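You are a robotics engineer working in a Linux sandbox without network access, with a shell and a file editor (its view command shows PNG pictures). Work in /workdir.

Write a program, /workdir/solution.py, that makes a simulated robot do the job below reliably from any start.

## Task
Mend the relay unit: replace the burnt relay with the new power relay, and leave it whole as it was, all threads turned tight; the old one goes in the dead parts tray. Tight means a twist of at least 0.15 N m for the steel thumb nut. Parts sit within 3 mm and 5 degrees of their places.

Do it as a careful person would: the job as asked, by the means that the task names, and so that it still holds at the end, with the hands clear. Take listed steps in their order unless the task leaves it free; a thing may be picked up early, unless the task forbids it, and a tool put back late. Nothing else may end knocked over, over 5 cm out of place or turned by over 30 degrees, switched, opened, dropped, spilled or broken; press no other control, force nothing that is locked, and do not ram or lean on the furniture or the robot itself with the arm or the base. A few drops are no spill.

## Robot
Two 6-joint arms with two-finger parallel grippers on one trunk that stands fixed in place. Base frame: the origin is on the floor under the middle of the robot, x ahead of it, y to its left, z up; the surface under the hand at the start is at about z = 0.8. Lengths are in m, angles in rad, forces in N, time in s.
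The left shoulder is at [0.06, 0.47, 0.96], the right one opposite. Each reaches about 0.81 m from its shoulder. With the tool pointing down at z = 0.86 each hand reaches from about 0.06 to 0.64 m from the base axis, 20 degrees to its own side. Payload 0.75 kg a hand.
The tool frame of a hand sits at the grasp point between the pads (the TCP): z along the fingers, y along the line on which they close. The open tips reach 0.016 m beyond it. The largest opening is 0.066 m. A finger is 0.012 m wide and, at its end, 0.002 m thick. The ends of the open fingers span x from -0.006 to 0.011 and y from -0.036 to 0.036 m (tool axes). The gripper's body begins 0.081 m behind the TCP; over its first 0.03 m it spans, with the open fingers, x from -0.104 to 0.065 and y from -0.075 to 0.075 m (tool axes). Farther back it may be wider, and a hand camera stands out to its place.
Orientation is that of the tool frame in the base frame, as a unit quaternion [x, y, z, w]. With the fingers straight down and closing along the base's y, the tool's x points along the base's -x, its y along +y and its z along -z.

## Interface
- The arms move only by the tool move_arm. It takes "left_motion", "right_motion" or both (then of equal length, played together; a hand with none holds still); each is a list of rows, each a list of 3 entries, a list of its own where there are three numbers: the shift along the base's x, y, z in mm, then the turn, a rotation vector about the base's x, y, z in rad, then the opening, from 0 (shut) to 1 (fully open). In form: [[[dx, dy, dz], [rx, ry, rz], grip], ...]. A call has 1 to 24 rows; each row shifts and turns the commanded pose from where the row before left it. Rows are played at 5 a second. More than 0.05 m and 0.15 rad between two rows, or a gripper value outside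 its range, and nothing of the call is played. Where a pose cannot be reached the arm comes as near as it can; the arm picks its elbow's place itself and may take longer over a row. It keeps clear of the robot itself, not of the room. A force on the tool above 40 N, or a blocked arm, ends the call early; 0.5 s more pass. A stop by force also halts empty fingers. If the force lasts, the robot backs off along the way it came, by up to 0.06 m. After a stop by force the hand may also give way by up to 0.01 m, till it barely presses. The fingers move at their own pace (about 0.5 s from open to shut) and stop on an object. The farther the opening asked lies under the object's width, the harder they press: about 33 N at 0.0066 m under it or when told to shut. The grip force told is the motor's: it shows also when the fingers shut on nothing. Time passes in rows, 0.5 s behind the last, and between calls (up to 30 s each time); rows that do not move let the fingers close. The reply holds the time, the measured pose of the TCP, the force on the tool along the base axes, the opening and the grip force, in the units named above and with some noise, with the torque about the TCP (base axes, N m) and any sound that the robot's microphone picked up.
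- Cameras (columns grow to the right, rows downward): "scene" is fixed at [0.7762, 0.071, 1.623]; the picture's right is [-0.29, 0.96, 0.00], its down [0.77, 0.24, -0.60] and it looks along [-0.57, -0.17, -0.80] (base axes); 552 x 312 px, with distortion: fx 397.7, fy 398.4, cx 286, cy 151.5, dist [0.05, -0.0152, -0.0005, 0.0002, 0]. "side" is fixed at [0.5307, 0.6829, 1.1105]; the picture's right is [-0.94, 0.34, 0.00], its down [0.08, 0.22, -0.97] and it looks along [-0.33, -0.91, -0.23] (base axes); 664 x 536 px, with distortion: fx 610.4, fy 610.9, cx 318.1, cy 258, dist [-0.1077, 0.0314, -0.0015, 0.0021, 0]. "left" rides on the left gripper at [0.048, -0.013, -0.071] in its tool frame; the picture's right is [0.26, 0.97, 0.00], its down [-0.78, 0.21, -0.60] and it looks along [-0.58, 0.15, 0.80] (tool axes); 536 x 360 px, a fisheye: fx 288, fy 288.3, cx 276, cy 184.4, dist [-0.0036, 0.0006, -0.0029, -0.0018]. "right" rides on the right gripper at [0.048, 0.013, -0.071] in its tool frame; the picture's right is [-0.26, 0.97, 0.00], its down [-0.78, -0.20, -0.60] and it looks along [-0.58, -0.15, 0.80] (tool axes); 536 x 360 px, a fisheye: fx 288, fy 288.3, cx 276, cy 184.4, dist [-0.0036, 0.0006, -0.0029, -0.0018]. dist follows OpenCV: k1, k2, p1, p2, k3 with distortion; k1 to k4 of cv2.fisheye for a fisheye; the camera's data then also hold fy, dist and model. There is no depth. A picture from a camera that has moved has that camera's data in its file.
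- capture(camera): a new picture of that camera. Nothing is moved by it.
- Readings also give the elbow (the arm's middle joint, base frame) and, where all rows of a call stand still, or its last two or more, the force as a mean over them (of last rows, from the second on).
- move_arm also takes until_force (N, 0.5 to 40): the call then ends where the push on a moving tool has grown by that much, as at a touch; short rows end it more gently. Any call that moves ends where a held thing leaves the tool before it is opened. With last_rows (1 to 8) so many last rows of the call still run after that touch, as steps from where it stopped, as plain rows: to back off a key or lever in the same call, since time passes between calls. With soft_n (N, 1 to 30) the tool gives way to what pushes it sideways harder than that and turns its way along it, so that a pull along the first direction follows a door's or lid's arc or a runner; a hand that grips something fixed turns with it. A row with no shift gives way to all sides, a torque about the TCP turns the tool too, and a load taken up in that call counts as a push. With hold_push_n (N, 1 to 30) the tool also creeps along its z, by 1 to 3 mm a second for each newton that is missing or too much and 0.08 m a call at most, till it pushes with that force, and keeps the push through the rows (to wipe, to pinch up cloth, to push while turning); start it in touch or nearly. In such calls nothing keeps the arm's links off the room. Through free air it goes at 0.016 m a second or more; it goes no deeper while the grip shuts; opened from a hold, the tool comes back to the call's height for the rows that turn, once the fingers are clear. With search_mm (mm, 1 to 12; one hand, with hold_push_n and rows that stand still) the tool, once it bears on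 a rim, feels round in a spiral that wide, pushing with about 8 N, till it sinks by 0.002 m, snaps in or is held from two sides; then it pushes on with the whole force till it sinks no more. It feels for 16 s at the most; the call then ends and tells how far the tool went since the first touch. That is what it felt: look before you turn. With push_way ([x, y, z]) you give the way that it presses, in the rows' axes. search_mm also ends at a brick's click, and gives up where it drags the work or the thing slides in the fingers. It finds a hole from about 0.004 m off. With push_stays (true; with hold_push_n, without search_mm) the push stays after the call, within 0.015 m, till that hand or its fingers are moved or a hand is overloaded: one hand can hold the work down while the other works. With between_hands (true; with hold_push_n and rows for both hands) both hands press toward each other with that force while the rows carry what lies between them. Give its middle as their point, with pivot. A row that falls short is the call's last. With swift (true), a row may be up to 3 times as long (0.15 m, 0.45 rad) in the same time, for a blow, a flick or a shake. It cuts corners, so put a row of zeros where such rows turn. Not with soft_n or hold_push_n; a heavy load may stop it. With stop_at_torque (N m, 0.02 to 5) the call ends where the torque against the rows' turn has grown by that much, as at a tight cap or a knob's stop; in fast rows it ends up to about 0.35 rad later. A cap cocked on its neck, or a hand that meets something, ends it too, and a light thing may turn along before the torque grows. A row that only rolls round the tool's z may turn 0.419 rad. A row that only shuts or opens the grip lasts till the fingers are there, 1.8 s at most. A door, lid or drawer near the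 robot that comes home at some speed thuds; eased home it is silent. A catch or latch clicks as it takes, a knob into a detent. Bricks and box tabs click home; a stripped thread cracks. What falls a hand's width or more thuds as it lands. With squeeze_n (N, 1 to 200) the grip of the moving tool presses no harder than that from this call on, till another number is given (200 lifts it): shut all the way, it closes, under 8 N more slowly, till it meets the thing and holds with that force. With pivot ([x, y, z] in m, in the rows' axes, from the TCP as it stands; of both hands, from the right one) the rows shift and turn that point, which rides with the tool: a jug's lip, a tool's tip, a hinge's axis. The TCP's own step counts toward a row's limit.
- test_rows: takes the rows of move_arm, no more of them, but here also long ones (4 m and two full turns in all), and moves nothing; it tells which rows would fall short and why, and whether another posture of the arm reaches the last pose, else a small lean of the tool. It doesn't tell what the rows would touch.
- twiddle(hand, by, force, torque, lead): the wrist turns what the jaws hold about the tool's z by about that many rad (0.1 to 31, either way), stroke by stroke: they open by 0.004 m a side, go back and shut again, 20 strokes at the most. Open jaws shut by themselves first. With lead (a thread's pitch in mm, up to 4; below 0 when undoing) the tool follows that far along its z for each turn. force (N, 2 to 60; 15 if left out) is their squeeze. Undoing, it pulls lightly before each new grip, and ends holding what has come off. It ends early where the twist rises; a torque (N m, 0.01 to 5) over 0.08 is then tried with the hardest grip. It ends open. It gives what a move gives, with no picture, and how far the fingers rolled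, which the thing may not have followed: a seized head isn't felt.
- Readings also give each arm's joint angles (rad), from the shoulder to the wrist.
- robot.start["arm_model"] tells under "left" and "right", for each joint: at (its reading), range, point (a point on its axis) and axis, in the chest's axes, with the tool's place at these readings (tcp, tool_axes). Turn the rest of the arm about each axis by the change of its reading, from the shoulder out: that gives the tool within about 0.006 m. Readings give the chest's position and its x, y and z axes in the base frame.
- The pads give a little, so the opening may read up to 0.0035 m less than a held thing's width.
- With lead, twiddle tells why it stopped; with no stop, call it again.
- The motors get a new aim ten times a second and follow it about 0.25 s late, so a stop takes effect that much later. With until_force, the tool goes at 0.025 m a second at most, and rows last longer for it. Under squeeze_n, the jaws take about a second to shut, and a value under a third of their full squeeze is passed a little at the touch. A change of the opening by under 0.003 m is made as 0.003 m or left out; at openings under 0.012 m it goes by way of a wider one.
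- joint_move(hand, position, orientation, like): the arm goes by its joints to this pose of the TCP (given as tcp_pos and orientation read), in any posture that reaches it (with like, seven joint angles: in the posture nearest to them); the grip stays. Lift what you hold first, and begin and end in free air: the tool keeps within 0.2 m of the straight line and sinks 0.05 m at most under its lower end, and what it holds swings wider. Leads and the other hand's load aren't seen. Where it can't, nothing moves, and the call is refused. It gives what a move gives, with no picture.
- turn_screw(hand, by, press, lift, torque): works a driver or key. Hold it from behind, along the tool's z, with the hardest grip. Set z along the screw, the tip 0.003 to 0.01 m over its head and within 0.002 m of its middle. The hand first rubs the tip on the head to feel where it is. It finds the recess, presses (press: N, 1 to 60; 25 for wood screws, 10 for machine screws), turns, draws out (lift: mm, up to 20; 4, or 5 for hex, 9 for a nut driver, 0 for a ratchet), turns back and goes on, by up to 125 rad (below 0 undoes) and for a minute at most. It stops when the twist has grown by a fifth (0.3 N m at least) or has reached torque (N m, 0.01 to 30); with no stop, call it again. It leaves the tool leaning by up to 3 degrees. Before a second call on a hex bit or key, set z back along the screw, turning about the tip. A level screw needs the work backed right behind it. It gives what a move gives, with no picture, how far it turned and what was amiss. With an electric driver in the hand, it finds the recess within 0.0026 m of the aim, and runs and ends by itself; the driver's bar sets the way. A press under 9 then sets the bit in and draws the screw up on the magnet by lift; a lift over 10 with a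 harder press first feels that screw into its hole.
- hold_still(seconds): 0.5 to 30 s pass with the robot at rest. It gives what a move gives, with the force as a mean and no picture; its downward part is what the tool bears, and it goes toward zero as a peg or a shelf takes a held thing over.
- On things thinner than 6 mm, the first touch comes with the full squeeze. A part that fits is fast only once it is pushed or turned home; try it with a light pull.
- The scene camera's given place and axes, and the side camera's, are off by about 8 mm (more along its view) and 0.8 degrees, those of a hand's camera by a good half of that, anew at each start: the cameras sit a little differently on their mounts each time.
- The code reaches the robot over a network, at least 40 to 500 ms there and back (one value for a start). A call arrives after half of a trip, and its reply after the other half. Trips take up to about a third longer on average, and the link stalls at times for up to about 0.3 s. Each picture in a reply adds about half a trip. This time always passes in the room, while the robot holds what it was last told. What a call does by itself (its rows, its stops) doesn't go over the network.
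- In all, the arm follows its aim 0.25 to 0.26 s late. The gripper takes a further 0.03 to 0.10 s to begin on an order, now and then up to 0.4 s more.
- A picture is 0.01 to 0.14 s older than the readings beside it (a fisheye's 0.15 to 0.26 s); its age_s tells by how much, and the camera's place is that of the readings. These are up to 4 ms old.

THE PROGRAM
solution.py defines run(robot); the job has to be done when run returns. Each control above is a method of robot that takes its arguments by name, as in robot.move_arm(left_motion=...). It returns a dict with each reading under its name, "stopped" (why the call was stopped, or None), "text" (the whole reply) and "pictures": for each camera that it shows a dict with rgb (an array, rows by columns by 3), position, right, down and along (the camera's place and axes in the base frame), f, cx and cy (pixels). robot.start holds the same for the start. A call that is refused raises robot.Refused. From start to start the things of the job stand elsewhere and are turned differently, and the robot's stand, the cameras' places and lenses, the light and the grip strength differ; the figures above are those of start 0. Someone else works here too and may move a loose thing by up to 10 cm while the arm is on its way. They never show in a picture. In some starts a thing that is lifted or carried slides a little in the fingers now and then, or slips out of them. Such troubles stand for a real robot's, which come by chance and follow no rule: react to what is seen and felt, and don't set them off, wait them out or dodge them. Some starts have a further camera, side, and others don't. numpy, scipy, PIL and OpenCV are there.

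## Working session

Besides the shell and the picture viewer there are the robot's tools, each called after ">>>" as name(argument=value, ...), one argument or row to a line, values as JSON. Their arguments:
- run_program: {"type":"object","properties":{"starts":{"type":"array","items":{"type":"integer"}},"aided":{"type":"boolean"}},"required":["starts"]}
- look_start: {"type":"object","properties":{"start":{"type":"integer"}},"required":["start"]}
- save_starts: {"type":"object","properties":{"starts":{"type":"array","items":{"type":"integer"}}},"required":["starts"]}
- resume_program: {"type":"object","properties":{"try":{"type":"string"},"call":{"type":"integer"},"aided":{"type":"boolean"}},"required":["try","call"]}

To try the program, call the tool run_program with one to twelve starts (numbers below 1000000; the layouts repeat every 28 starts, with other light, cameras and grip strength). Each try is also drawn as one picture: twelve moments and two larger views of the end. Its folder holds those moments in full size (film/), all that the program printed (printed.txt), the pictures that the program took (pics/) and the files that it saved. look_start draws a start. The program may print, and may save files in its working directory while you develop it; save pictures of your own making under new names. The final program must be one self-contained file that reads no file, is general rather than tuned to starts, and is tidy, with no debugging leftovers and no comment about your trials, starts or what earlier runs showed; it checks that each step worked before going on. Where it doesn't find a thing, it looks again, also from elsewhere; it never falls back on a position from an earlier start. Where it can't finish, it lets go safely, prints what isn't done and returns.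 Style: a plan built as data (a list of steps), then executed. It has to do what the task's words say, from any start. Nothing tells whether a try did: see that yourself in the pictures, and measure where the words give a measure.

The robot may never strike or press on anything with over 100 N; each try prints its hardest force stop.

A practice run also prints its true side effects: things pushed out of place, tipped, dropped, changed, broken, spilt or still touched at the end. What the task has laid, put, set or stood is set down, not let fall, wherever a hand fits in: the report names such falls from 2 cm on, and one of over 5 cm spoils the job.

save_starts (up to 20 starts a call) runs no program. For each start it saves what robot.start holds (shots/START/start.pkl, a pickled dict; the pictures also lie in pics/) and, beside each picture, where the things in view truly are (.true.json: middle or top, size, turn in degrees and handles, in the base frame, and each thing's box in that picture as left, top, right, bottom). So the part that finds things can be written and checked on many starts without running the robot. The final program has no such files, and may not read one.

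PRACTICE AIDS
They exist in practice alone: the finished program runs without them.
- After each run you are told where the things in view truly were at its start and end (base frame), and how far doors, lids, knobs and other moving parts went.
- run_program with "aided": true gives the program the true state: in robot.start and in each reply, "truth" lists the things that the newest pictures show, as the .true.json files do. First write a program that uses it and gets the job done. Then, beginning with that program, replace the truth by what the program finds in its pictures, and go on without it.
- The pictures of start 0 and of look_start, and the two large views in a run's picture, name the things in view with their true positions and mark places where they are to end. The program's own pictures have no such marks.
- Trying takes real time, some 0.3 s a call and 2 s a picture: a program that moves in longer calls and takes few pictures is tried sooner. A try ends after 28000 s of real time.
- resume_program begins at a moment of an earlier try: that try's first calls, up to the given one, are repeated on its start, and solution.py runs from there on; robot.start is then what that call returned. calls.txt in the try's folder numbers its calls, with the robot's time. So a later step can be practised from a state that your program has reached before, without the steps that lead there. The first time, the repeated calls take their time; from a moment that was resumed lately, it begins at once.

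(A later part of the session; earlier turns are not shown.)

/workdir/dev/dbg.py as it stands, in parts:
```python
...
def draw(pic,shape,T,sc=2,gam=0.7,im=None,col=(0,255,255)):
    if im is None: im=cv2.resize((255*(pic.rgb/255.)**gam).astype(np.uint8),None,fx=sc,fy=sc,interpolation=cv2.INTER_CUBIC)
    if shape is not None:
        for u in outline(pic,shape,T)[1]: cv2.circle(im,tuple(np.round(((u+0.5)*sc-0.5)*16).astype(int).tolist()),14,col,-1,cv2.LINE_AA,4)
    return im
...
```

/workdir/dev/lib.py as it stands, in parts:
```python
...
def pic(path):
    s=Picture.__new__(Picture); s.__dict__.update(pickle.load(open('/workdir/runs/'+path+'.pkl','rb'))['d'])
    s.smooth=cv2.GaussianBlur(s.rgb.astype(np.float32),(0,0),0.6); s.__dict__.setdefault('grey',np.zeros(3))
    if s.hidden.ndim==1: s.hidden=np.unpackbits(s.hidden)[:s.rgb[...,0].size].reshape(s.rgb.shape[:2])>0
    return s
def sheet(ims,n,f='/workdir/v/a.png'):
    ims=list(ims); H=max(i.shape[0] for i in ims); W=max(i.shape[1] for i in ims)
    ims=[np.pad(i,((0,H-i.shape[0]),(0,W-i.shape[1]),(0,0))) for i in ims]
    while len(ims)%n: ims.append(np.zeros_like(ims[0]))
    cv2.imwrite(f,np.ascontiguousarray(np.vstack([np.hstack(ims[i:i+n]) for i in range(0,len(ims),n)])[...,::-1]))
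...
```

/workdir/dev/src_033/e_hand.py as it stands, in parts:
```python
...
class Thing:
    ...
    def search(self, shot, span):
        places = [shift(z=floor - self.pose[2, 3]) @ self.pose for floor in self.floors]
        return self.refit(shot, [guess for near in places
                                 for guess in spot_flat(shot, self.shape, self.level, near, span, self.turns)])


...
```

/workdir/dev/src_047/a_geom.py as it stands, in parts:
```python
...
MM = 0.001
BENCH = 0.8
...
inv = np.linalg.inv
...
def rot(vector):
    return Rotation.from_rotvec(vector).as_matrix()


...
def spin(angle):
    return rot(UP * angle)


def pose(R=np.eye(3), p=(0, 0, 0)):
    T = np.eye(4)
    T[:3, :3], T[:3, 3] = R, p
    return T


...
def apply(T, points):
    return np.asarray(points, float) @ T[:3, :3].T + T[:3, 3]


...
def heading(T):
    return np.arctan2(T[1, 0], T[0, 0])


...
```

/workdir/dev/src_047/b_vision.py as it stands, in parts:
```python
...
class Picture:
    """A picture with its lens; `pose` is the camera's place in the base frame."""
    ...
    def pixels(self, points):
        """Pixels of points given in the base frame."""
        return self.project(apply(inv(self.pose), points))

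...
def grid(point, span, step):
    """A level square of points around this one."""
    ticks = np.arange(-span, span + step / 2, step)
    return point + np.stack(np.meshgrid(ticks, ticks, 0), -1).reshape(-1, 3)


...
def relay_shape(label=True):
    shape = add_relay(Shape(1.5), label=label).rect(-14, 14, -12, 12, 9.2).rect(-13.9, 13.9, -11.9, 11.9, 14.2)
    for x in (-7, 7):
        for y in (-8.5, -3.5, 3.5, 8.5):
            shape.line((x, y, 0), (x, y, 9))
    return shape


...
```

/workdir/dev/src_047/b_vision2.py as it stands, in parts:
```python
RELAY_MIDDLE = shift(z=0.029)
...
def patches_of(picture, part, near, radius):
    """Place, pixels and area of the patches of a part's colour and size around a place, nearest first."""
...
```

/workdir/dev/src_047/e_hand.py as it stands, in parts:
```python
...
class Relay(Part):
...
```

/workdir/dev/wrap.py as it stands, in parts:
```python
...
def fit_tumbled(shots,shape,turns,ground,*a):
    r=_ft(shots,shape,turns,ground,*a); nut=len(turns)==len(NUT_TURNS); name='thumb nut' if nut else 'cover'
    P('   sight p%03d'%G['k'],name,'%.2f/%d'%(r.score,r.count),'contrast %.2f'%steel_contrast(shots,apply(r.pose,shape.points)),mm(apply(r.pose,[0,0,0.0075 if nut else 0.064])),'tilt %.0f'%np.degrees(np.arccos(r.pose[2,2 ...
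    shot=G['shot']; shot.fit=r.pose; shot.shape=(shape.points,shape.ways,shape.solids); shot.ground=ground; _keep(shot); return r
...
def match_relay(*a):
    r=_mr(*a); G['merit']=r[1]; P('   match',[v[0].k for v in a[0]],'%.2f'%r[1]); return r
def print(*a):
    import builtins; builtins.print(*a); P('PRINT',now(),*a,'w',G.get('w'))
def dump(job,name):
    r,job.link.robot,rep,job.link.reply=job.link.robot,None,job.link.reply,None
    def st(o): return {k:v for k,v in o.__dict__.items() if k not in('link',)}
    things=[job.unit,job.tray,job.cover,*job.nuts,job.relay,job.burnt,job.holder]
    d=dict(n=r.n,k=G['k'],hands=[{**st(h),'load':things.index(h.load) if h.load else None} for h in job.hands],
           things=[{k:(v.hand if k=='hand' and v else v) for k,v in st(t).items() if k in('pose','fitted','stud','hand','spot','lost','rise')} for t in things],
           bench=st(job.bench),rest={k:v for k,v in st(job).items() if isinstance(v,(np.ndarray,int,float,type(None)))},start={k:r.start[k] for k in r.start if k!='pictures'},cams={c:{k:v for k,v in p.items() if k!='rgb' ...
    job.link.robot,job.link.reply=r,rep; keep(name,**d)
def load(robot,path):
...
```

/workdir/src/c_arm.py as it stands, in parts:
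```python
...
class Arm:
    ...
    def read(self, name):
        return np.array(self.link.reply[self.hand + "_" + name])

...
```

```bash
cd /workdir; grep -n -E "STEP|INJ|relay p|match|best grip|PRINT|grasp|release" runs/050_start15/log.txt | sed -n '/STEP 9/,$p' | cut -c1-220 | head -40; cat > dev/v1.py <<'E'
exec(open('/workdir/dev/lib.py').read())
ims=[]
for r,ks in (('050_start15',range(53,58)),('050_start16',range(53,58))):
    for k in ks:
        try: s=pic('%s/p%03d'%(r,k))
        except Exception as e: print(r,k,e); continue
        t=[t for t in s.truths if 'burnt' in t['name']]
        c=s.pixels(np.array(t[0]['centre'])) if t else np.array([268,180])
        x,y=np.clip(c.astype(int),[70,70],[466,290])
        ims.append(cv2.resize((255*(s.rgb[y-70:y+70,x-70:x+70]/255.)**0.7).astype(np.uint8),None,fx=2.2,fy=2.2,interpolation=cv2.INTER_CUBIC))
sheet(ims,5)
E
python3 dev/v1.py
```

```text
89:STEP 9 lay the burnt relay in the tray #382 t556
91:  grasp left burnt relay w 0.0269 f 33.0 hold [29.7 -0.0 4.8] moved [-1.0 -0.7 0.8] #389 t572
92:  release right burnt relay [353.5 19.7 973.2] z [-145.7 -811.4 566.0] #391 t575
96:INJECTED DROP burnt relay [348.1 128.2 897.2] #398 t589
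97:PRINT #401 t593 Could not lay the burnt relay in the tray: the burnt relay slipped out of the left hand. w 0.0269
98:   match [54, 57, 55] 0.80
99:  relay p057 burnt relay False [366.2 93.7 813.9] axis [ 0.95  0.32 -0.02] head -71 merit 0.80 T[371 97 816 y-149.0 t90] #417 t616
100:  best grip z [ 0.05 -0.14 -0.99] y [-0.32  0.93 -0.15] crowd 0 roll -1.1
102:PRINT #430 t638 Could not lay the burnt relay in the tray: something is in the way of the left fingers. w 0.0269
103:   match [59, 62, 60] 0.81
104:  relay p062 burnt relay False [366.5 93.2 814.1] axis [ 0.95  0.29 -0.08] head -71 merit 0.81 T[372 96 816 y-152.0 t90] #446 t662
105:  best grip z [ 0.05 -0.14 -0.99] y [-0.32  0.94 -0.14] crowd 0 roll -1.1
107:PRINT #458 t683 Could not lay the burnt relay in the tray: something is in the way of the left fingers. w 0.0269
108:   match [64, 65, 67] 0.82
109:  relay p067 burnt relay False [369.2 89.9 813.4] axis [ 0.95  0.3  -0.04] head -71 merit 0.82 T[374 93 816 y-150.0 t90] #474 t708
110:  best grip z [ 0.08 -0.22 -0.97] y [-0.32  0.92 -0.23] crowd 0 roll -1.1
112:PRINT #486 t729 Could not lay the burnt relay in the tray: something is in the way of the left fingers. w 0.0269
113:   match [70, 69, 72] 0.79
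114:  relay p072 burnt relay False [373.4 87.3 813.9] axis [0.92 0.38 0.09] head -70 merit 0.79 T[377 91 816 y-145.0 t90] #502 t753
115:  best grip z [ 0.07 -0.19 -0.98] y [-0.33  0.92 -0.2 ] crowd 0 roll -1.1
117:PRINT #514 t774 Could not lay the burnt relay in the tray: something is in the way of the left fingers. w 0.0269
118:PRINT #516 t780 Not done: lay the burnt relay in the tray w 0.0269
```

View /workdir/v/a.png

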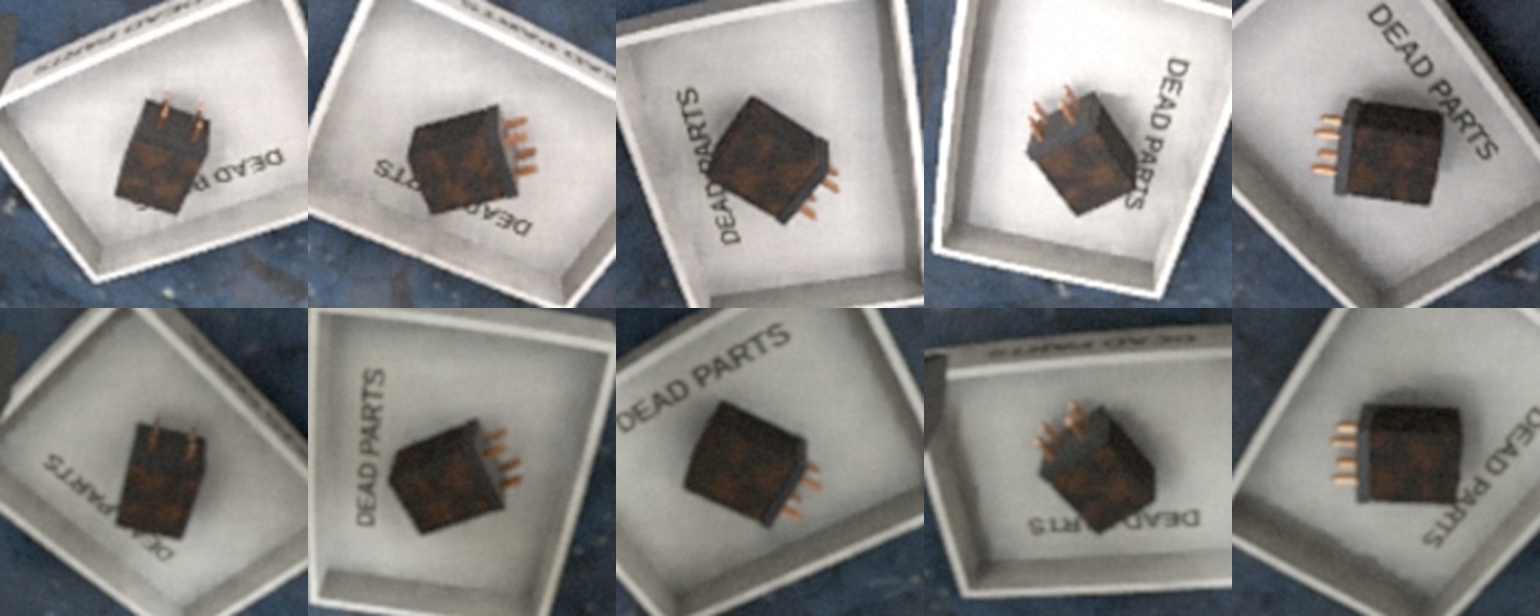

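```bash
cd /workdir; sed -n 1,175p src/b_vision.py; cat dev/t_brown.py
```

```text
# ---------------------------------------------------------------- pictures

def camera_pose(data):
    axes = np.array([data["right"], data["down"], data["along"]]).T
    return pose(rot(rotvec(axes)), data["position"])


class Picture:
    """A picture with its lens; `pose` is the camera's place in the base frame."""

    def __init__(self, data):
        self.rgb = data["rgb"]
        self.size = np.array(self.rgb.shape[1::-1])
        self.focal = np.array([data["f"], data.get("fy", data["f"])])
        self.centre = np.array([data["cx"], data["cy"]])
        self.dist = np.array(data.get("dist", np.zeros(5)), float)
        self.fisheye = data.get("model") == "fisheye"
        self.smooth = cv2.GaussianBlur(self.rgb.astype(np.float32), (0, 0), 0.6)
        self.pose = camera_pose(data)
        self.hidden = np.zeros(self.rgb.shape[:2], bool)
        self.grey = np.zeros(3)

    def project(self, points):
        """Pixels of points given in the camera's frame."""
        k, xy, z = self.dist, points[..., :2], points[..., 2:]
        if self.fisheye:
            r = norm(xy, axis=-1, keepdims=True) + 1e-12
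            t = np.minimum(np.arctan2(r, z), 1.45)
            s = t * t
            flat = xy / r * t * (1 + s * (k[0] + s * (k[1] + s * (k[2] + s * k[3]))))
        else:
            flat = np.clip(xy / np.maximum(z, 1e-3), -1.2, 1.2)
            s = (flat * flat).sum(-1, keepdims=True)
            skew = 2 * (flat @ k[[3, 2]])[..., None]
            flat = flat * (1 + s * (k[0] + s * (k[1] + s * k[4])) + skew) + s * k[[3, 2]]
        return flat * self.focal + self.centre

    def pixels(self, points):
        """Pixels of points given in the base frame."""
        return self.project(apply(inv(self.pose), points))

    def rays(self, pixels):
        """Directions of pixels, in the camera's frame."""
        flat = ((np.reshape(pixels, (-1, 2)) - self.centre) / self.focal)[:, None]
        lens = cv2.fisheye if self.fisheye else cv2
        flat = lens.undistortPoints(flat, np.eye(3), self.dist)[:, 0]
        return unit(np.c_[flat, np.ones(len(flat))])

    def on_level(self, pixels, z):
        """Where these pixels meet the level plane at height z."""
        rays, eye = self.rays(pixels) @ self.pose[:3, :3].T, self.pose[:3, 3]
        return eye + rays * (z - eye[2]) / np.minimum(rays[:, 2:], -0.02)

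    def inside(self, pixels, margin=4):
        ok = ((pixels > margin) & (pixels < self.size - 1 - margin)).all(-1)
        return ok & ~self.pick(self.hidden, pixels)

    def pick(self, image, pixels):
        index = np.clip(np.rint(pixels).astype(int), 0, self.size - 1)
        return image[index[..., 1], index[..., 0]]

    def colours(self, pixels):
        where = [pixels[..., 1], pixels[..., 0]]
        return np.stack([map_coordinates(self.smooth[..., c], where, order=1, mode="nearest")
                         for c in range(3)], -1)

    def edges(self, pixels, normals, reach):
        """Offset and strength of the likeliest edge along each normal."""
        offsets = np.arange(-reach - 1, reach + 1.01, 0.5)
        lines = pixels[:, None] + normals[:, None] * offsets[:, None]
        across = (normals[:, ::-1] * [-1, 1])[:, None]
        profile = sum(self.colours(lines + across * a) for a in (-1, 0, 1)) / 3
        slope = norm(profile[:, 2:] - profile[:, :-2], axis=2)
        before, here, after, offsets = slope[:, :-2], slope[:, 1:-1], slope[:, 2:], offsets[2:-2]
        merit = np.sqrt(here) * np.exp(-0.5 * (offsets / (0.8 * reach)) ** 2)
        merit *= (here >= before) & (here >= after)
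        best = np.arange(len(pixels)), merit.argmax(1)
        bend = np.minimum(before[best] - 2 * here[best] + after[best], -1e-6)
        fine = np.clip(0.25 * (before[best] - after[best]) / bend, -0.5, 0.5)
        return offsets[best[1]] + fine, here[best] * (merit[best] > 0)

    def grain(self, blur):
        """Per pixel, the slope's direction as a complex number of twice its angle; near 1 on a clear edge."""
        slopes = [cv2.Sobel(np.log(self.smooth + 15), cv2.CV_32F, i, 1 - i) / 8 for i in (1, 0)]
        squares = ((slopes[0] + 1j * slopes[1]) ** 2).mean(2)
        squares *= self.inside(np.indices(self.size).T) / (np.abs(squares) + 0.04 ** 2)
        return cv2.GaussianBlur(np.dstack([squares.real, squares.imag]), (0, 0), blur) @ [1, 1j]

    def silhouette(self, points):
        """Mask of the convex body with these outline points (camera frame)."""
        mask = np.zeros(self.rgb.shape[:2], np.uint8)
        hull = cv2.convexHull(np.rint(self.project(points)).astype(np.int32))
        return cv2.fillConvexPoly(mask, hull, 1)

    def hide(self, points, margin):
        """Masks the convex body with these outline points (base frame)."""
        self.hidden |= grown(self.silhouette(apply(inv(self.pose), points)), margin)

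    def balance(self, grey):
        """Takes the colour cast out, given the colours of something grey."""
        self.grey = np.log(np.median(grey, 0) + 3)

    def hues(self, blur):
        """Per pixel: red against blue, green against both, and brightness; all as logarithms."""
        r, g, b = (np.log(cv2.GaussianBlur(self.smooth, (0, 0), blur) + 3) - self.grey).transpose(2, 0, 1)
        return r - b, g - (r + b) / 2, g

    def green(self):
        warm, green, _ = self.hues(1.0)
        return (green > 0.06) & (np.abs(warm) < 0.25) & ~self.hidden

    def steel(self):
        warm, green, light = self.hues(0.8)
        return (np.abs(warm) < 0.25) & (np.abs(green) < 0.06) & (light > 0.3) & ~self.hidden

    def orange(self):
        """Orange, or the yellow that glare makes of it."""
        warm, green, _ = self.hues(0.4)
        glare = (warm / 2 + green > 0.12) & (self.smooth[..., 0] > 0.88 * self.smooth[..., 0].max())
        return (glare | (warm > 0.42) & (warm / 2 - green > 0.16)) & ~self.hidden

    def brown(self):
        """The dark, mottled brown of a burnt case."""
        warm, green, light = self.hues(0.8)
        dark = (warm > -0.15) & (warm < 0.9) & (light < 0.6) & ~self.hidden
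        reddish = dark & (warm > 0.1) & (warm / 2 - green > 0.035)
        return dark & (cv2.GaussianBlur(reddish * 1.0, (0, 0), 3) > 0.25)


def grown(mask, radius):
    disc = cv2.getStructuringElement(cv2.MORPH_ELLIPSE, (2 * radius + 1,) * 2)
    return cv2.dilate(mask.astype(np.uint8), disc) > 0


# ---------------------------------------------------------------- shapes

class Shape:
    """Edge points and convex solids of a thing, in its own frame; drawn in mm."""

    def __init__(self, step=3.0):
        self.step = step
        self.points, self.ways, self.solids = np.zeros((0, 3)), np.zeros((0, 3)), []

    def add(self, points, ways):
        self.points = np.vstack([self.points, points * MM])
        self.ways = np.vstack([self.ways, unit(ways)])
        return self

    def line(self, a, b):
        a, way = np.array(a, float), np.subtract(b, a)
        trim = min(1 / norm(way), 0.25)
        shares = np.linspace(trim, 1 - trim, max(2, int(norm(way) / self.step)))[:, None]
        return self.add(a + shares * way, way + 0 * shares)

    def loop(self, corners):
        for i, corner in enumerate(corners):
            self.line(corners[i - 1], corner)
        return self

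    def rect(self, x0, x1, y0, y1, z):
        return self.loop([(x0, y0, z), (x1, y0, z), (x1, y1, z), (x0, y1, z)])

    def ring(self, x, y, z, radius):
        count = max(12, int(2 * np.pi * radius / min(self.step, 2)))
        a = np.linspace(0, 2 * np.pi, count, endpoint=False)
        spokes = np.c_[np.cos(a), np.sin(a), 0 * a]
        return self.add([x, y, z] + radius * spokes, np.cross(UP, spokes))

    def block(self, x0, x1, y0, y1, z0, z1):
        limits = np.array([x1, y1, z1, -x0, -y0, -z0]) * MM
        self.solids.append((np.vstack([np.eye(3), -np.eye(3)]), limits))
        return self

    def drum(self, x, y, z0, z1, radius):
exec(open('/workdir/dev/lib.py').read())
ims=[]
def test(run,ks,near=None):
    ps=[pic('%s/p%03d'%(run,k)) for k in ks]; t=ps[0].truth; near=np.array(t['centre']) if near is None else near; S=[]
    for s in ps:
        p=relay_patches(s,Picture.brown,near,0.04)
        if p: S.append((p[0][2],s,p[0][1]))
    print([int(x[0]) for x in S]); V=[x[1:] for x in sorted(S,key=lambda x:-x[0])[:3]]
    T,m=match_relay(V,Picture.brown,near); print(m,apply(T,[0,0,.0225]),T[:3,2],np.degrees(heading(T)),t['centre'],t['yaw'],t['tilt'])
    for s in ps:
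        c=s.pixels(near).astype(int); im=draw(s,None,None,1,0.6); a=im.copy(); a[s.brown()]=(255,0,255)
        for i in (cv2.resize(a,None,fx=3,fy=3),draw(s,relay_shape(False),inv(s.pose)@T,3,0.6)):
            ims.append(np.pad(i,((130,130),(130,130),(0,0)))[c[1]*3:c[1]*3+260,c[0]*3:c[0]*3+260])
if __name__=='__main__':
    test('038_start17',range(55,60)); sheet(ims,6)
```

```bash
cd /workdir; cat > dev/mk_brown.py <<'E'
exec(open('/workdir/dev/lib.py').read())
import re
cases=[]
for f in sorted(glob.glob('/workdir/runs/0[45]*_start*/log.txt')):
    L=open(f).read().split('\n'); run=f.split('/')[-2]
    for i,l in enumerate(L):
        m=re.match(r'  relay p(\d+) burnt relay (\w+) .*T\[(\S+) (\S+) (\S+) y(\S+) t(\S+)\]',l)
        if m and 'match' in L[i-1]:
            ks=eval(re.search(r'\[.*\]',L[i-1]).group(0))
            if os.path.exists('/workdir/runs/%s/p%03d.pkl'%(run,ks[0])): cases.append((run,ks,[float(x) for x in m.groups()[2:]])); print(run,ks,l[8:150])
pickle.dump(cases,open('/workdir/dev/brown_cases.pkl','wb'))
E
python3 dev/mk_brown.py; cat dev/dbg.py
```

```text
050_start0 [67, 68, 69] p070 burnt relay False [402.0 129.2 815.4] axis [0.87 0.49 0.08] head 116 merit 0.75 T[403 138 816 y-137.0 t90] #538 t888
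050_start12 [71, 70, 74] p074 burnt relay False [442.1 83.2 814.8] axis [-0.21 -0.72  0.66] head -101 merit 0.90 T[443 80 823 y-101.0 t117] #565 t797
050_start14 [54, 55, 56] p057 burnt relay False [247.9 136.3 809.0] axis [ 0.3  -0.68  0.67] head -128 merit 0.78 T[249 133 812 y-136.0 t90] #436 t618
050_start15 [54, 57, 55] p057 burnt relay False [366.2 93.7 813.9] axis [ 0.95  0.32 -0.02] head -71 merit 0.80 T[371 97 816 y-149.0 t90] #417 t616
050_start15 [59, 62, 60] p062 burnt relay False [366.5 93.2 814.1] axis [ 0.95  0.29 -0.08] head -71 merit 0.81 T[372 96 816 y-152.0 t90] #446 t662
050_start15 [64, 65, 67] p067 burnt relay False [369.2 89.9 813.4] axis [ 0.95  0.3  -0.04] head -71 merit 0.82 T[374 93 816 y-150.0 t90] #474 t708
050_start15 [70, 69, 72] p072 burnt relay False [373.4 87.3 813.9] axis [0.92 0.38 0.09] head -70 merit 0.79 T[377 91 816 y-145.0 t90] #502 t753
050_start16 [54, 57, 55] p057 burnt relay False [398.1 146.8 812.1] axis [0.8  0.56 0.22] head 115 merit 0.84 T[395 154 816 y-134.0 t90] #418 t660
050_start16 [59, 60, 62] p062 burnt relay False [411.2 145.9 814.1] axis [-0.71  0.71  0.04] head 65 merit 0.88 T[396 153 816 y-137.0 t90] #448 t710
050_start19 [65, 66, 64] p068 burnt relay False [577.9 5.3 806.4] axis [-0.22  0.61  0.76] head 62 merit 0.84 T[565 22 812 y-11.0 t90] #541 t865
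050_start23 [71, 66, 65] p071 burnt relay False [321.3 120.3 818.5] axis [ 0.12 -0.77 -0.63] head -47 merit 0.64 T[325 107 814 y138.0 t90] #518 t737
050_start23 [79, 73, 74] p079 burnt relay False [320.2 118.1 817.1] axis [-0.24 -0.88 -0.42] head -2 merit 0.67 T[323 108 814 y164.0 t90] #555 t799
050_start23 [87, 82, 81] p087 burnt relay False [323.6 109.0 813.3] axis [-0.92  0.18  0.34] head -37 merit 0.67 T[323 107 814 y164.0 t90] #591 t856
050_start4 [68, 67, 65] p068 burnt relay False [466.0 -3.7 811.6] axis [0.24 0.81 0.54] head 89 merit 0.72 T[455 11 814 y145.0 t90] #521 t735
050_start4 [69, 72, 70] p073 burnt relay False [475.4 -15.7 807.6] axis [ 0.32 -0.61  0.72] head -36 merit 0.84 T[464 -9 812 y-135.0 t90] #559 t790
050_start7 [93, 92, 94] p095 burnt relay False [284.3 156.9 812.1] axis [-0.75  0.66 -0.02] head -150 merit 0.90 T[281 161 812 y-130.0 t90] #679 t1126

# ---- development helpers
import pickle,os
np.set_printoptions(precision=2, suppress=True, linewidth=200)
_f=open('log.txt','a')
def P(*a): _f.write(" ".join(map(str,a))+"\n"); _f.flush()
def draw(pic,shape,T,sc=2,gam=0.7,im=None,col=(0,255,255)):
    if im is None: im=cv2.resize((255*(pic.rgb/255.)**gam).astype(np.uint8),None,fx=sc,fy=sc,interpolation=cv2.INTER_CUBIC)
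    if shape is not None:
        for u in outline(pic,shape,T)[1]: cv2.circle(im,tuple(np.round(((u+0.5)*sc-0.5)*16).astype(int).tolist()),14,col,-1,cv2.LINE_AA,4)
    return im
def save(name,im): cv2.imwrite(name+'.png',np.ascontiguousarray(im[...,::-1]))
def things(r,name): return [t for t in r['truth'] if t['name']==name and 'centre' in t]
def show(A,tag=''):
    r=A.link.reply; h=A.hand
    P(tag,'t',r['time'],'p',A.tool[:3,3]*1000,'F',r[h+'_force'],'T',r[h+'_wrist_torque'],'w',r[h+'_gripper_width'],r[h+'_grip_force'],'roll',r[h+'_joint angles'][6],r['stopped'],extra(r))
def extra(r):
    return [l for l in r['text'].split('\n') if not l.startswith(('time:','left_','right_','chest ','left joints','right joints'))]
def keep(name,**k): pickle.dump(k,open(name+'.pkl','wb'))
def armstate(A): return {k:v for k,v in A.__dict__.items() if k!='link'}
def restore(L,d):
    A=Arm.__new__(Arm); A.__dict__.update(d); A.link=L; return A
```

```bash
cd /workdir; sed -n 175,500p src/b_vision.py
```

```text
    def drum(self, x, y, z0, z1, radius):
        a = np.linspace(0, 2 * np.pi, 16, endpoint=False)
        spokes = np.c_[np.cos(a), np.sin(a), 0 * a]
        limits = np.r_[spokes[:, :2] @ [x, y] + radius, z1, -z0] * MM
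        self.solids.append((np.vstack([spokes, UP, -UP]), limits))
        return self

    def box(self, x0, x1, y0, y1, z0, z1):
        for x in (x0, x1):
            for y in (y0, y1):
                self.line((x, y, z0), (x, y, z1))
        self.rect(x0, x1, y0, y1, z0).rect(x0, x1, y0, y1, z1)
        return self.block(x0, x1, y0, y1, z0, z1)

    def room(self, points):
        """At least how far each point is from the solids."""
        return np.min([(points @ normals.T - limits).max(1) for normals, limits in self.solids], 0)

    def resting(self, R, point):
        """The pose with this turn at which the shape's middle is over a point and its lowest edge level with it."""
        points = self.points @ R.T
        return pose(R, point - np.r_[(points.min(0) + points.max(0))[:2] / 2, points[:, 2].min()])

    def seen_from(self, eye):
        seen = np.ones(len(self.points), bool)
        for normals, limits in self.solids:
            room = limits - 0.4 * MM - self.points @ normals.T
            pace = (eye - self.points) @ normals.T
            share = room / np.where(np.abs(pace) < 1e-12, 1e-12, pace)
            enter, leave = np.where(pace < 0, share, 0), np.where(pace >= 0, share, 1)
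            seen &= np.maximum(enter.max(1), 0) >= np.minimum(leave.min(1), 1)
        return seen


def outline(picture, shape, T):
    """Visible edge points of a shape at pose T (camera frame): index, pixel, normal."""
    points = apply(T, shape.points)
    pixels = picture.project(points)
    along = picture.project(points + shape.ways @ T[:3, :3].T * 1e-4) - pixels
    seen = np.flatnonzero(shape.seen_from(inv(T)[:3, 3]) & picture.inside(pixels))
    return seen, pixels[seen], unit(along[seen, ::-1] * [1, -1])


class Fit:
    """A shape's pose fitted to the edges in one or more pictures.

    `views` pairs each picture with its camera's pose in the frame of `guess`;
    `spread` tells how far the guess may be off: shifts, then turns, in the shape's axes.
    """

    def __init__(self, shape, views, guess, spread, reaches=(8, 5, 3, 2, 2)):
        self.pose, self.score, self.count = guess, 0.0, 0
        middle = shift(*shape.points.mean(0))
        prior = 0.25 / np.square(spread)
        for reach in reaches:
            marks = []
            for picture, camera in views:
                seen, pixels, normals = outline(picture, shape, inv(camera) @ self.pose)
                offsets, strength = picture.edges(pixels, normals, reach)
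                marks.append((picture, inv(camera), shape.points[seen], normals,
                              pixels + normals * offsets[:, None], np.clip(strength / 8 - 0.4, 0, 1)))
            trust = np.concatenate([mark[5] for mark in marks])
            if len(trust) < 8:
                return
            for turn in range(4):
                misses, J = map(np.concatenate, zip(*[self.misses(middle, *m[:5]) for m in marks]))
                weights = trust / (1 + (misses / max(0.45 * reach * 0.7 ** turn, 0.5)) ** 2) ** 2
                off = gap(np.eye(4), inv(guess @ middle) @ self.pose @ middle)
                self.information = J.T @ (J * weights[:, None]) + np.diag(prior)
                step = -np.linalg.solve(self.information, J.T @ (weights * misses) + prior * off)
                self.pose = self.pose @ middle @ moved(np.eye(4), step) @ inv(middle)
        self.good = (np.abs(misses) < 1) & (trust > 0.3)
        self.score, self.count = self.good.mean(), self.good.sum()

    def misses(self, middle, picture, to_camera, points, normals, marks):
        T = to_camera @ self.pose
        seen = apply(T, points)
        pixels = picture.project(seen)
        slopes = np.stack([((picture.project(seen + axis * 1e-5) - pixels) * normals).sum(1) / 1e-5
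                           for axis in T[:3, :3].T], 1)
        J = np.c_[slopes, np.cross(points - middle[:3, 3], slopes)]
        return ((pixels - marks) * normals).sum(1), J


def best_fit(shape, views, guesses, spread, reaches=(8, 5, 3, 2, 2)):
    return max((Fit(shape, views, guess, spread, reaches) for guess in guesses), key=lambda fit: fit.score)


def finger_edges(width):
    """The sharp edges of both fingers that the hand's camera sees, in the tool frame."""
    shape = Shape(2.0)
    for side in (-1, 1):
        y, flip = side * width / MM / 2, np.array([1, side, 1])
        near, far = np.array([9.13, y, 16.1]), np.array([-1.37, y, 15.9])
        shape.line(near, far)
        shape.line(near, near + 27 * flip * [0.174, 0.513, -1])
        shape.line(far, far + 37 * flip * [-0.353, 0.096, -1])
    return shape


def finger_mask(picture, mount, width, margin):
    """The pixels that the fingers cover."""
    sections = np.array([[(9.3, 0, 16.2), (9.3, 2, 16.2), (-1.5, 2, 16), (-1.5, 0, 16)],
                         [(16.5, 3.9, -25), (16.5, 22, -25), (-16, 22, -25), (-16, 3.9, -25)],
                         [(25, 10, -66), (25, 45, -66), (-31, 45, -66), (-31, 7.8, -66)]])
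    shares, mask = np.linspace(0, 1, 6)[:, None, None, None], 0
    for side in (-1, 1):
        finger = (sections * MM + [0, width / 2, 0]) * [1, side, 1]
        for corners in (finger[:2].reshape(-1, 3), finger[1:].reshape(-1, 3)):
            hull = (corners[:, None] * shares + corners * (1 - shares)).reshape(-1, 3)
            mask = mask | picture.silhouette(apply(inv(mount), hull))
    return grown(mask, margin)


def find_mount(shots, mount):
    """Where the camera sits on its hand, from the fingers in its pictures."""
    shapes = [finger_edges(shot.width) for shot in shots]
    for span, step, blur in ((18, 2.0, 3.0), (3, 0.75, 1.2)):
        ticks = np.arange(-span, span + 0.01, step) * MM
        tries = np.stack(np.meshgrid(ticks, ticks, ticks), -1).reshape(-1, 3)
        merit = 0
        for shot, shape in zip(shots, shapes):
            grey = np.log(cv2.GaussianBlur(shot.smooth.mean(2), (0, 0), blur) + 15)
            slopes = np.dstack([cv2.Sobel(grey, cv2.CV_32F, 1, 0), cv2.Sobel(grey, cv2.CV_32F, 0, 1)])
            seen, _, normals = outline(shot, shape, inv(mount))
            points = apply(inv(mount), shape.points[seen[::2]]) - (tries @ mount[:3, :3])[:, None]
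            across = (shot.pick(slopes, shot.project(points)) * normals[::2]).sum(-1)
            merit = merit + np.minimum(np.abs(across) * blur, 1.5).sum(1)
        mount = shift(*tries[merit.argmax()]) @ mount
    views = [(shot, mount) for shot in shots]
    fit = Fit(shapes[0], views, np.eye(4), [0.003] * 3 + [0.003] * 3, (4, 3, 2, 2))
    return inv(fit.pose) @ mount, fit.score


STUDS = [(-70, 12), (70, 12)]
COVER_HULL = Shape(10).box(-90, 90, -60, 60, 24, 85).points
COMPASS = [(0, 0, 0), (1, 0, 0), (-1, 0, 0), (0, 1, 0), (0, -1, 0)]


def cover_shape(rises=(None, None)):
    """The cover on its base, and on each stud a nut that is undone by this rise, or None."""
    shape = Shape().box(-90, 90, -60, 60, 24, 85).rect(-22, 22, -50, -38, 85.2)
    shape.rect(-23, 23, -6.2, 6.2, 104.8).rect(-23.5, 23.5, -6.2, 6.2, 85.1)
    shape.block(-23, 23, -6, 6, 85, 104.6).block(-90, 90, -60, 60, 0, 25)
    for (x, y), rise in zip(STUDS, rises):
        if rise is None:
            shape.ring(x, y, 85.1, 4).drum(x, y, 85, 97, 3)
        else:
            top = 99.9 + rise / MM
            shape.ring(x, y, top, 11.6).ring(x, y, top, 3.3).drum(x, y, 85, top, 11.6)
    return shape


def nut_shape():
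    shape = Shape(1.5).drum(0, 0, 5, 15, 11.6).drum(0, 0, 0, 5, 7.1)
    for z, radius in ((15, 11.6), (15, 3.4), (4.8, 11.8), (4.8, 7.1), (0, 7.2), (0, 3.3)):
        shape.ring(0, 0, z, radius)
    return shape


def tray_shape():
    shape = Shape().rect(-65, 65, -50, 50, 24).rect(-65, 65, -50, 50, 0)
    shape.rect(-61.3, 61.3, -46, 46, 24).rect(-61.3, 61.3, -46, 46, 4.8).block(-65, 65, -50, 50, 0, 4.8)
    for side in (-1, 1):
        shape.block(*sorted((side * 61.3, side * 65)), -50, 50, 0, 24)
        shape.block(-65, 65, *sorted((side * 46, side * 50)), 0, 24)
    return shape


def holder_shape():
    """The new relay's holder: a plate with a label, a pocket and a wall."""
    shape = Shape().rect(-40, 40, -40, 40, 8).block(-40, 40, -40, 40, 0, 8).rect(-22, 22, -36, -21, 8.1)
    shape.rect(-13.5, 13.5, -13.5, 13.5, 20).rect(-8.5, 8.5, -9.4, 9.4, 20).block(-13.5, 13.5, -13.5, 13.5, 8, 20)
    return shape.rect(-40, 40, 36, 40, 28).block(-40, 40, 36, 40, 8, 28)


def blobs(mask, least):
    """The pixels of each patch of a mask, largest first."""
    count, labels, stats, _ = cv2.connectedComponentsWithStats(mask.astype(np.uint8))
    order = [i for i in np.argsort(-stats[:, 4]) if i and stats[i, 4] >= least]
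    return [np.argwhere(labels == i)[:, ::-1].astype(float) for i in order]


def spot_flat(picture, shape, level, near, span):
    """Poses around a rough one at which the shape's edges at this level suit the picture."""
    step = 0.002
    flat = np.flatnonzero((np.abs(shape.points[:, 2] - level) < MM) & (np.abs(shape.ways[:, 2]) < 0.1))
    flat = flat[::len(flat) // 80 + 1]
    rim, reach = int(norm(shape.points[flat, :2], axis=1).max() / step) + 2, int(span / step)
    ticks = np.arange(-reach - rim, reach + rim + 1) * step
    ground = np.stack(np.meshgrid(ticks, ticks, level, indexing="ij"), -1)[:, :, 0] + near[:3, 3]
    pixels = picture.pixels(ground)
    grey = cv2.GaussianBlur(np.log(picture.colours(pixels).mean(2) + 15), (0, 0), 1.0)
    slopes = np.dstack(np.gradient(grey)) * picture.inside(pixels, 8)[..., None]
    slopes /= norm(slopes, axis=2, keepdims=True) + 0.04
    found, side = [], 2 * reach + 1
    for turn in np.radians(np.arange(-90, 90, 4)):
        R, merit = spin(heading(near) + turn), 0
        for point, way in zip(shape.points[flat] @ R.T, shape.ways[flat] @ R.T):
            i, j = np.rint(point[:2] / step).astype(int) + rim
            window = slopes[i:i + side, j:j + side]
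            merit = merit + np.abs(window @ [way[1], -way[0]]) - np.abs(window @ way[:2])
        for _ in range(3):
            i, j = np.unravel_index(merit.argmax(), merit.shape)
            found.append((merit[i, j], pose(R, ground[i + rim, j + rim] - UP * level)))
            merit[max(i - 5, 0):i + 6, max(j - 5, 0):j + 6] = -np.inf
    return [T for _, T in sorted(found, key=lambda item: -item[0])[:6]]


def fit_tumbled(shots, shape, turns, ground, step, reaches, guesses=()):
    """The best fit of a shape that rests, with one of these turns, on one of these points of ground."""
    poses, middle = [shape.resting(R, np.zeros(3)) for R in turns], ground.mean(0)
    merits = np.zeros((len(poses), len(ground)))
    for shot in shots:
        eye = shot.pose[:3, 3] - middle
        grain = shot.grain(0.4 * step * shot.focal[0] / norm(eye))
        for merit, T in zip(merits, poses):
            seen = np.flatnonzero(shape.seen_from(apply(inv(T), eye)))
            seen = seen[np.linspace(0, len(seen) - 1, 30).astype(int)]
            points, ways = apply(T, shape.points[seen]), shape.ways[seen] @ T[:3, :3].T
            along = unit(shot.pixels(points + middle + ways * MM) - shot.pixels(points + middle)) @ [1, 1j]
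            merit -= (shot.pick(grain, shot.pixels(points + ground[:, None])) / along ** 2).real.mean(1)
    guesses = [shift(*ground[merits[i].argmax()]) @ poses[i] for i in np.argsort(-merits.max(1))[:10]] + list(guesses)
    fits = [Fit(shape, [(shot, shot.pose) for shot in shots], T, [step] * 3 + [0.1] * 3, reaches) for T in guesses]
    return max(fits, key=lambda fit: fit.score ** 2 * fit.count)


def steel_contrast(shots, points):
    """By how much the share of steel is greater within a body's outline than round it."""
    counts = np.zeros((2, 2))
    for shot in shots:
        inside, steel = shot.silhouette(apply(inv(shot.pose), points)) > 0, shot.steel()
        counts += [[steel[zone].sum(), (~shot.hidden[zone]).sum()] for zone in (inside, grown(inside, 7) & ~grown(inside, 2))]
    within, around = counts[:, 0] / (counts[:, 1] + 1)
    return within - around


def grid(point, span, step):
    """A level square of points around this one."""
    ticks = np.arange(-span, span + step / 2, step)
    return point + np.stack(np.meshgrid(ticks, ticks, 0), -1).reshape(-1, 3)


def spot_cover(picture, shape):
    """The cover's pose from the green in a picture, wherever it is; None if it does not show."""
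    green = cv2.morphologyEx(picture.green().astype(np.uint8), cv2.MORPH_OPEN, np.ones((3, 3)))
    guesses, merit = [], np.where(picture.hidden, 0, green * 2.0 - 1)
    for blob in blobs(green, 150)[:2]:
        x, y, _ = np.median(picture.on_level(blob, BENCH + 0.07), 0)
        for turn in np.radians(np.arange(0, 180, 10)):
            def overlap(place):
                T = inv(picture.pose) @ pose(spin(turn), place)
                return (merit * picture.silhouette(apply(T, COVER_HULL))).sum()
            place = np.array([x, y, BENCH])
            for stride in (0.024, 0.012, 0.006, 0.003):
                place = max((place + stride * np.array(way) for way in COMPASS), key=overlap)
            guesses.append((overlap(place), turn, place))
    guesses = [pose(spin(turn + flip), place) for flip in (0, np.pi)
               for _, turn, place in sorted(guesses, key=lambda guess: -guess[0])[:3]]
    spread = [0.01, 0.01, 0.003, 0.01, 0.01, 0.1]
    return best_fit(shape, [(picture, picture.pose)], guesses, spread, (5, 3, 2, 2)) if guesses else None


def align_cover(picture, T):
    """Shifts a rough pose of the cover (camera frame) onto the green in the picture."""
    green = np.where(picture.hidden, 0, picture.green() * 2 - 1).astype(np.float32)[::2, ::2]
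    best = (-np.inf,)
    for scale in (0.92, 0.96, 1, 1.04, 1.08):
        for turn in (-0.14, -0.07, 0, 0.07, 0.14):
            guess = pose(T[:3, :3] @ spin(turn), T[:3, 3] * scale)
            mask = np.zeros(np.add(green.shape, 80), np.uint8)
            corners = np.rint(picture.project(apply(guess, COVER_HULL)) / 2 + 40).astype(np.int32)
            cv2.fillConvexPoly(mask, cv2.convexHull(corners), 1)
            match = cv2.matchTemplate(mask.astype(np.float32), green, cv2.TM_CCORR)
            _, merit, _, place = cv2.minMaxLoc(match)
            if merit > best[0]:
                best = merit, guess, 80 - 2 * np.array(place)
    _, guess, pixels = best
    middle = apply(guess, [0, 0, 0.085])
    ray = picture.rays(picture.project(middle) + pixels)[0]
    return pose(rot(np.cross(unit(middle), ray))) @ guess


SOCKETS = [(-48, -28), (0, -28), (48, -28)]


def add_relay(shape, x=0, y=0, z=0, label=True):
    """A relay whose pins end at this place."""
    shape.rect(x - 13.7, x + 13.7, y - 11.8, y + 11.8, z + 45)
    for dx in (-13.8, 13.8):
        for dy in (-11.8, 11.8):
            shape.line((x + dx, y + dy, z + 10), (x + dx, y + dy, z + 44))
    if label:
        shape.rect(x - 11, x + 11, y - 9, y + 9, z + 45.1)
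    return shape.block(x - 13.8, x + 13.8, y - 11.8, y + 11.8, z + 9, z + 45)


def relay_shape(label=True):
    shape = add_relay(Shape(1.5), label=label).rect(-14, 14, -12, 12, 9.2).rect(-13.9, 13.9, -11.9, 11.9, 14.2)
    for x in (-7, 7):
        for y in (-8.5, -3.5, 3.5, 8.5):
            shape.line((x, y, 0), (x, y, 9))
    return shape


def open_shape(contents):
    """The unit without its cover; each socket is empty or holds a good or a burnt relay."""
    shape = Shape().rect(-85.1, 85.1, -55.1, 55.1, 29.2).block(-90, 90, -60, 60, 0, 24)
    shape.rect(-41, 13, 23, 45, 70.6).block(-41, 13, 23, 45, 29, 70.6).block(-30, 2, 15, 53, 35, 63)
    for x in (26, 45):
        shape.ring(x, 34, 57.1, 5.4).drum(x, 34, 29, 57, 7.5)
    for x, y in STUDS:
        shape.drum(x, y, 29, 97, 4)
    for (x, y), content in zip(SOCKETS, contents):
        shape.box(x - 15, x + 15, y - 15, y + 15, 29.2, 41)
        if content != "empty":
            add_relay(shape, x, y, 32, content == "good")
        else:
            for dx in (-7, 7):
                for dy in (-6, 6):
                    shape.rect(x + dx - 1, x + dx + 1, y + dy - 3, y + dy + 3, 41.1)
    return shape
```

```bash
cd /workdir; cat > dev/t_brown.py <<'E'
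exec(open('/workdir/dev/lib.py').read())
import time
cases=pickle.load(open('/workdir/dev/brown_cases.pkl','rb'))
ims=[]
RELAY_TURNS=[spin(way)@rot([tilt,0,0])@spin(roll) for tilt,roll,count in ((0,0,12),(np.pi,0,12),(np.pi/2,0,24),(np.pi/2,np.pi/2,24)) for way in np.arange(count)*np.pi/12]
shape=relay_shape(False)
for run,ks,t in cases:
    if run=='050_start15' and ks[0]>54: continue
    ps=[pic('%s/p%03d'%(run,k)) for k in ks]; near=np.array(t[:3])*MM+[0,0,0.004]; V=[]
    for s in ps:
        p=patches_of(s,Relay(True),near,0.04)
        if p: V.append((s,p[0][1]))
    T,m=match_relay(V,Picture.brown,near)
    t0=time.time(); mid=(T@RELAY_MIDDLE)[:3,3]
    ground=np.vstack([grid([*mid[:2],BENCH+z],0.021,0.003) for z in (-0.002,0.002,0.006)])
    f=fit_tumbled(ps,shape,RELAY_TURNS,ground,0.003,(5,3,2,2),[T])
    print(run,ks,'%.2f'%m,T[:3,2],'| %.2f/%d'%(f.score,f.count),np.round(apply(f.pose,[0,0,.0225])*1000),f.pose[:3,2],'%.0f'%np.degrees(heading(f.pose)),t,'%.1fs'%(time.time()-t0))
    for s in ps[:2]:
        c=s.pixels(near).astype(int); i=draw(s,shape,inv(s.pose)@f.pose,3,0.6)
        ims.append(np.pad(i,((120,120),(120,120),(0,0)))[c[1]*3:c[1]*3+240,c[0]*3:c[0]*3+240])
sheet(ims,7 if 0 else 6)
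E
python3 dev/t_brown.py
```

```text
050_start0 [67, 68, 69] 0.75 [0.87 0.49 0.08] | 0.74/548 [407. 137. 815.] [ 0.7  -0.71 -0.06] 45 [403.0, 138.0, 816.0, -137.0, 90.0] 0.7s
050_start12 [71, 70, 74] 0.90 [-0.21 -0.72  0.66] | 0.24/165 [449.  84. 814.] [-0.99  0.12  0.01] -97 [443.0, 80.0, 823.0, -101.0, 117.0] 0.7s
050_start14 [54, 55, 56] 0.78 [ 0.3  -0.68  0.67] | 0.46/312 [253. 128. 812.] [-0.71  0.7  -0.04] -135 [249.0, 133.0, 812.0, -136.0, 90.0] 0.7s
050_start15 [54, 57, 55] 0.80 [ 0.95  0.32 -0.02] | 0.68/482 [371. 102. 815.] [ 0.52 -0.85 -0.  ] 32 [371.0, 97.0, 816.0, -149.0, 90.0] 0.7s
050_start16 [54, 57, 55] 0.86 [0.8  0.56 0.22] | 0.53/373 [400. 155. 814.] [ 0.72 -0.69  0.01] 46 [395.0, 154.0, 816.0, -134.0, 90.0] 0.7s
050_start16 [59, 60, 62] 0.88 [-0.71  0.71  0.04] | 0.50/352 [402. 155. 814.] [ 0.69 -0.72  0.  ] 46 [396.0, 153.0, 816.0, -137.0, 90.0] 0.7s
050_start19 [65, 66, 64] 0.84 [-0.22  0.62  0.76] | 0.60/442 [574.   7. 811.] [ 0.23  0.97 -0.01] 167 [565.0, 22.0, 812.0, -11.0, 90.0] 0.7s
050_start23 [71, 66, 65] 0.64 [ 0.11 -0.76 -0.64] | 0.63/473 [317. 111. 814.] [ 0.97 -0.23 -0.03] -12 [325.0, 107.0, 814.0, 138.0, 90.0] 0.7s
050_start23 [79, 73, 74] 0.68 [-0.25 -0.89 -0.39] | 0.63/472 [316. 112. 814.] [ 0.96 -0.27  0.01] -162 [323.0, 108.0, 814.0, 164.0, 90.0] 0.7s
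050_start23 [87, 82, 81] 0.68 [-0.92  0.21  0.32] | 0.65/488 [315. 111. 813.] [ 0.96 -0.27  0.  ] -144 [323.0, 107.0, 814.0, 164.0, 90.0] 0.7s
050_start4 [68, 67, 65] 0.73 [0.24 0.78 0.58] | 0.43/313 [466.   1. 816.] [0.29 0.96 0.06] -124 [455.0, 11.0, 814.0, 145.0, 90.0] 0.7s
050_start4 [69, 72, 70] 0.84 [ 0.31 -0.57  0.76] | 0.57/395 [474. -18. 812.] [ 0.69 -0.72  0.07] 44 [464.0, -9.0, 812.0, -135.0, 90.0] 0.7s
050_start7 [93, 92, 94] 0.90 [-0.75  0.66 -0.04] | 0.58/387 [281. 159. 811.] [-0.76  0.65  0.03] -130 [281.0, 161.0, 812.0, -130.0, 90.0] 0.7s
```

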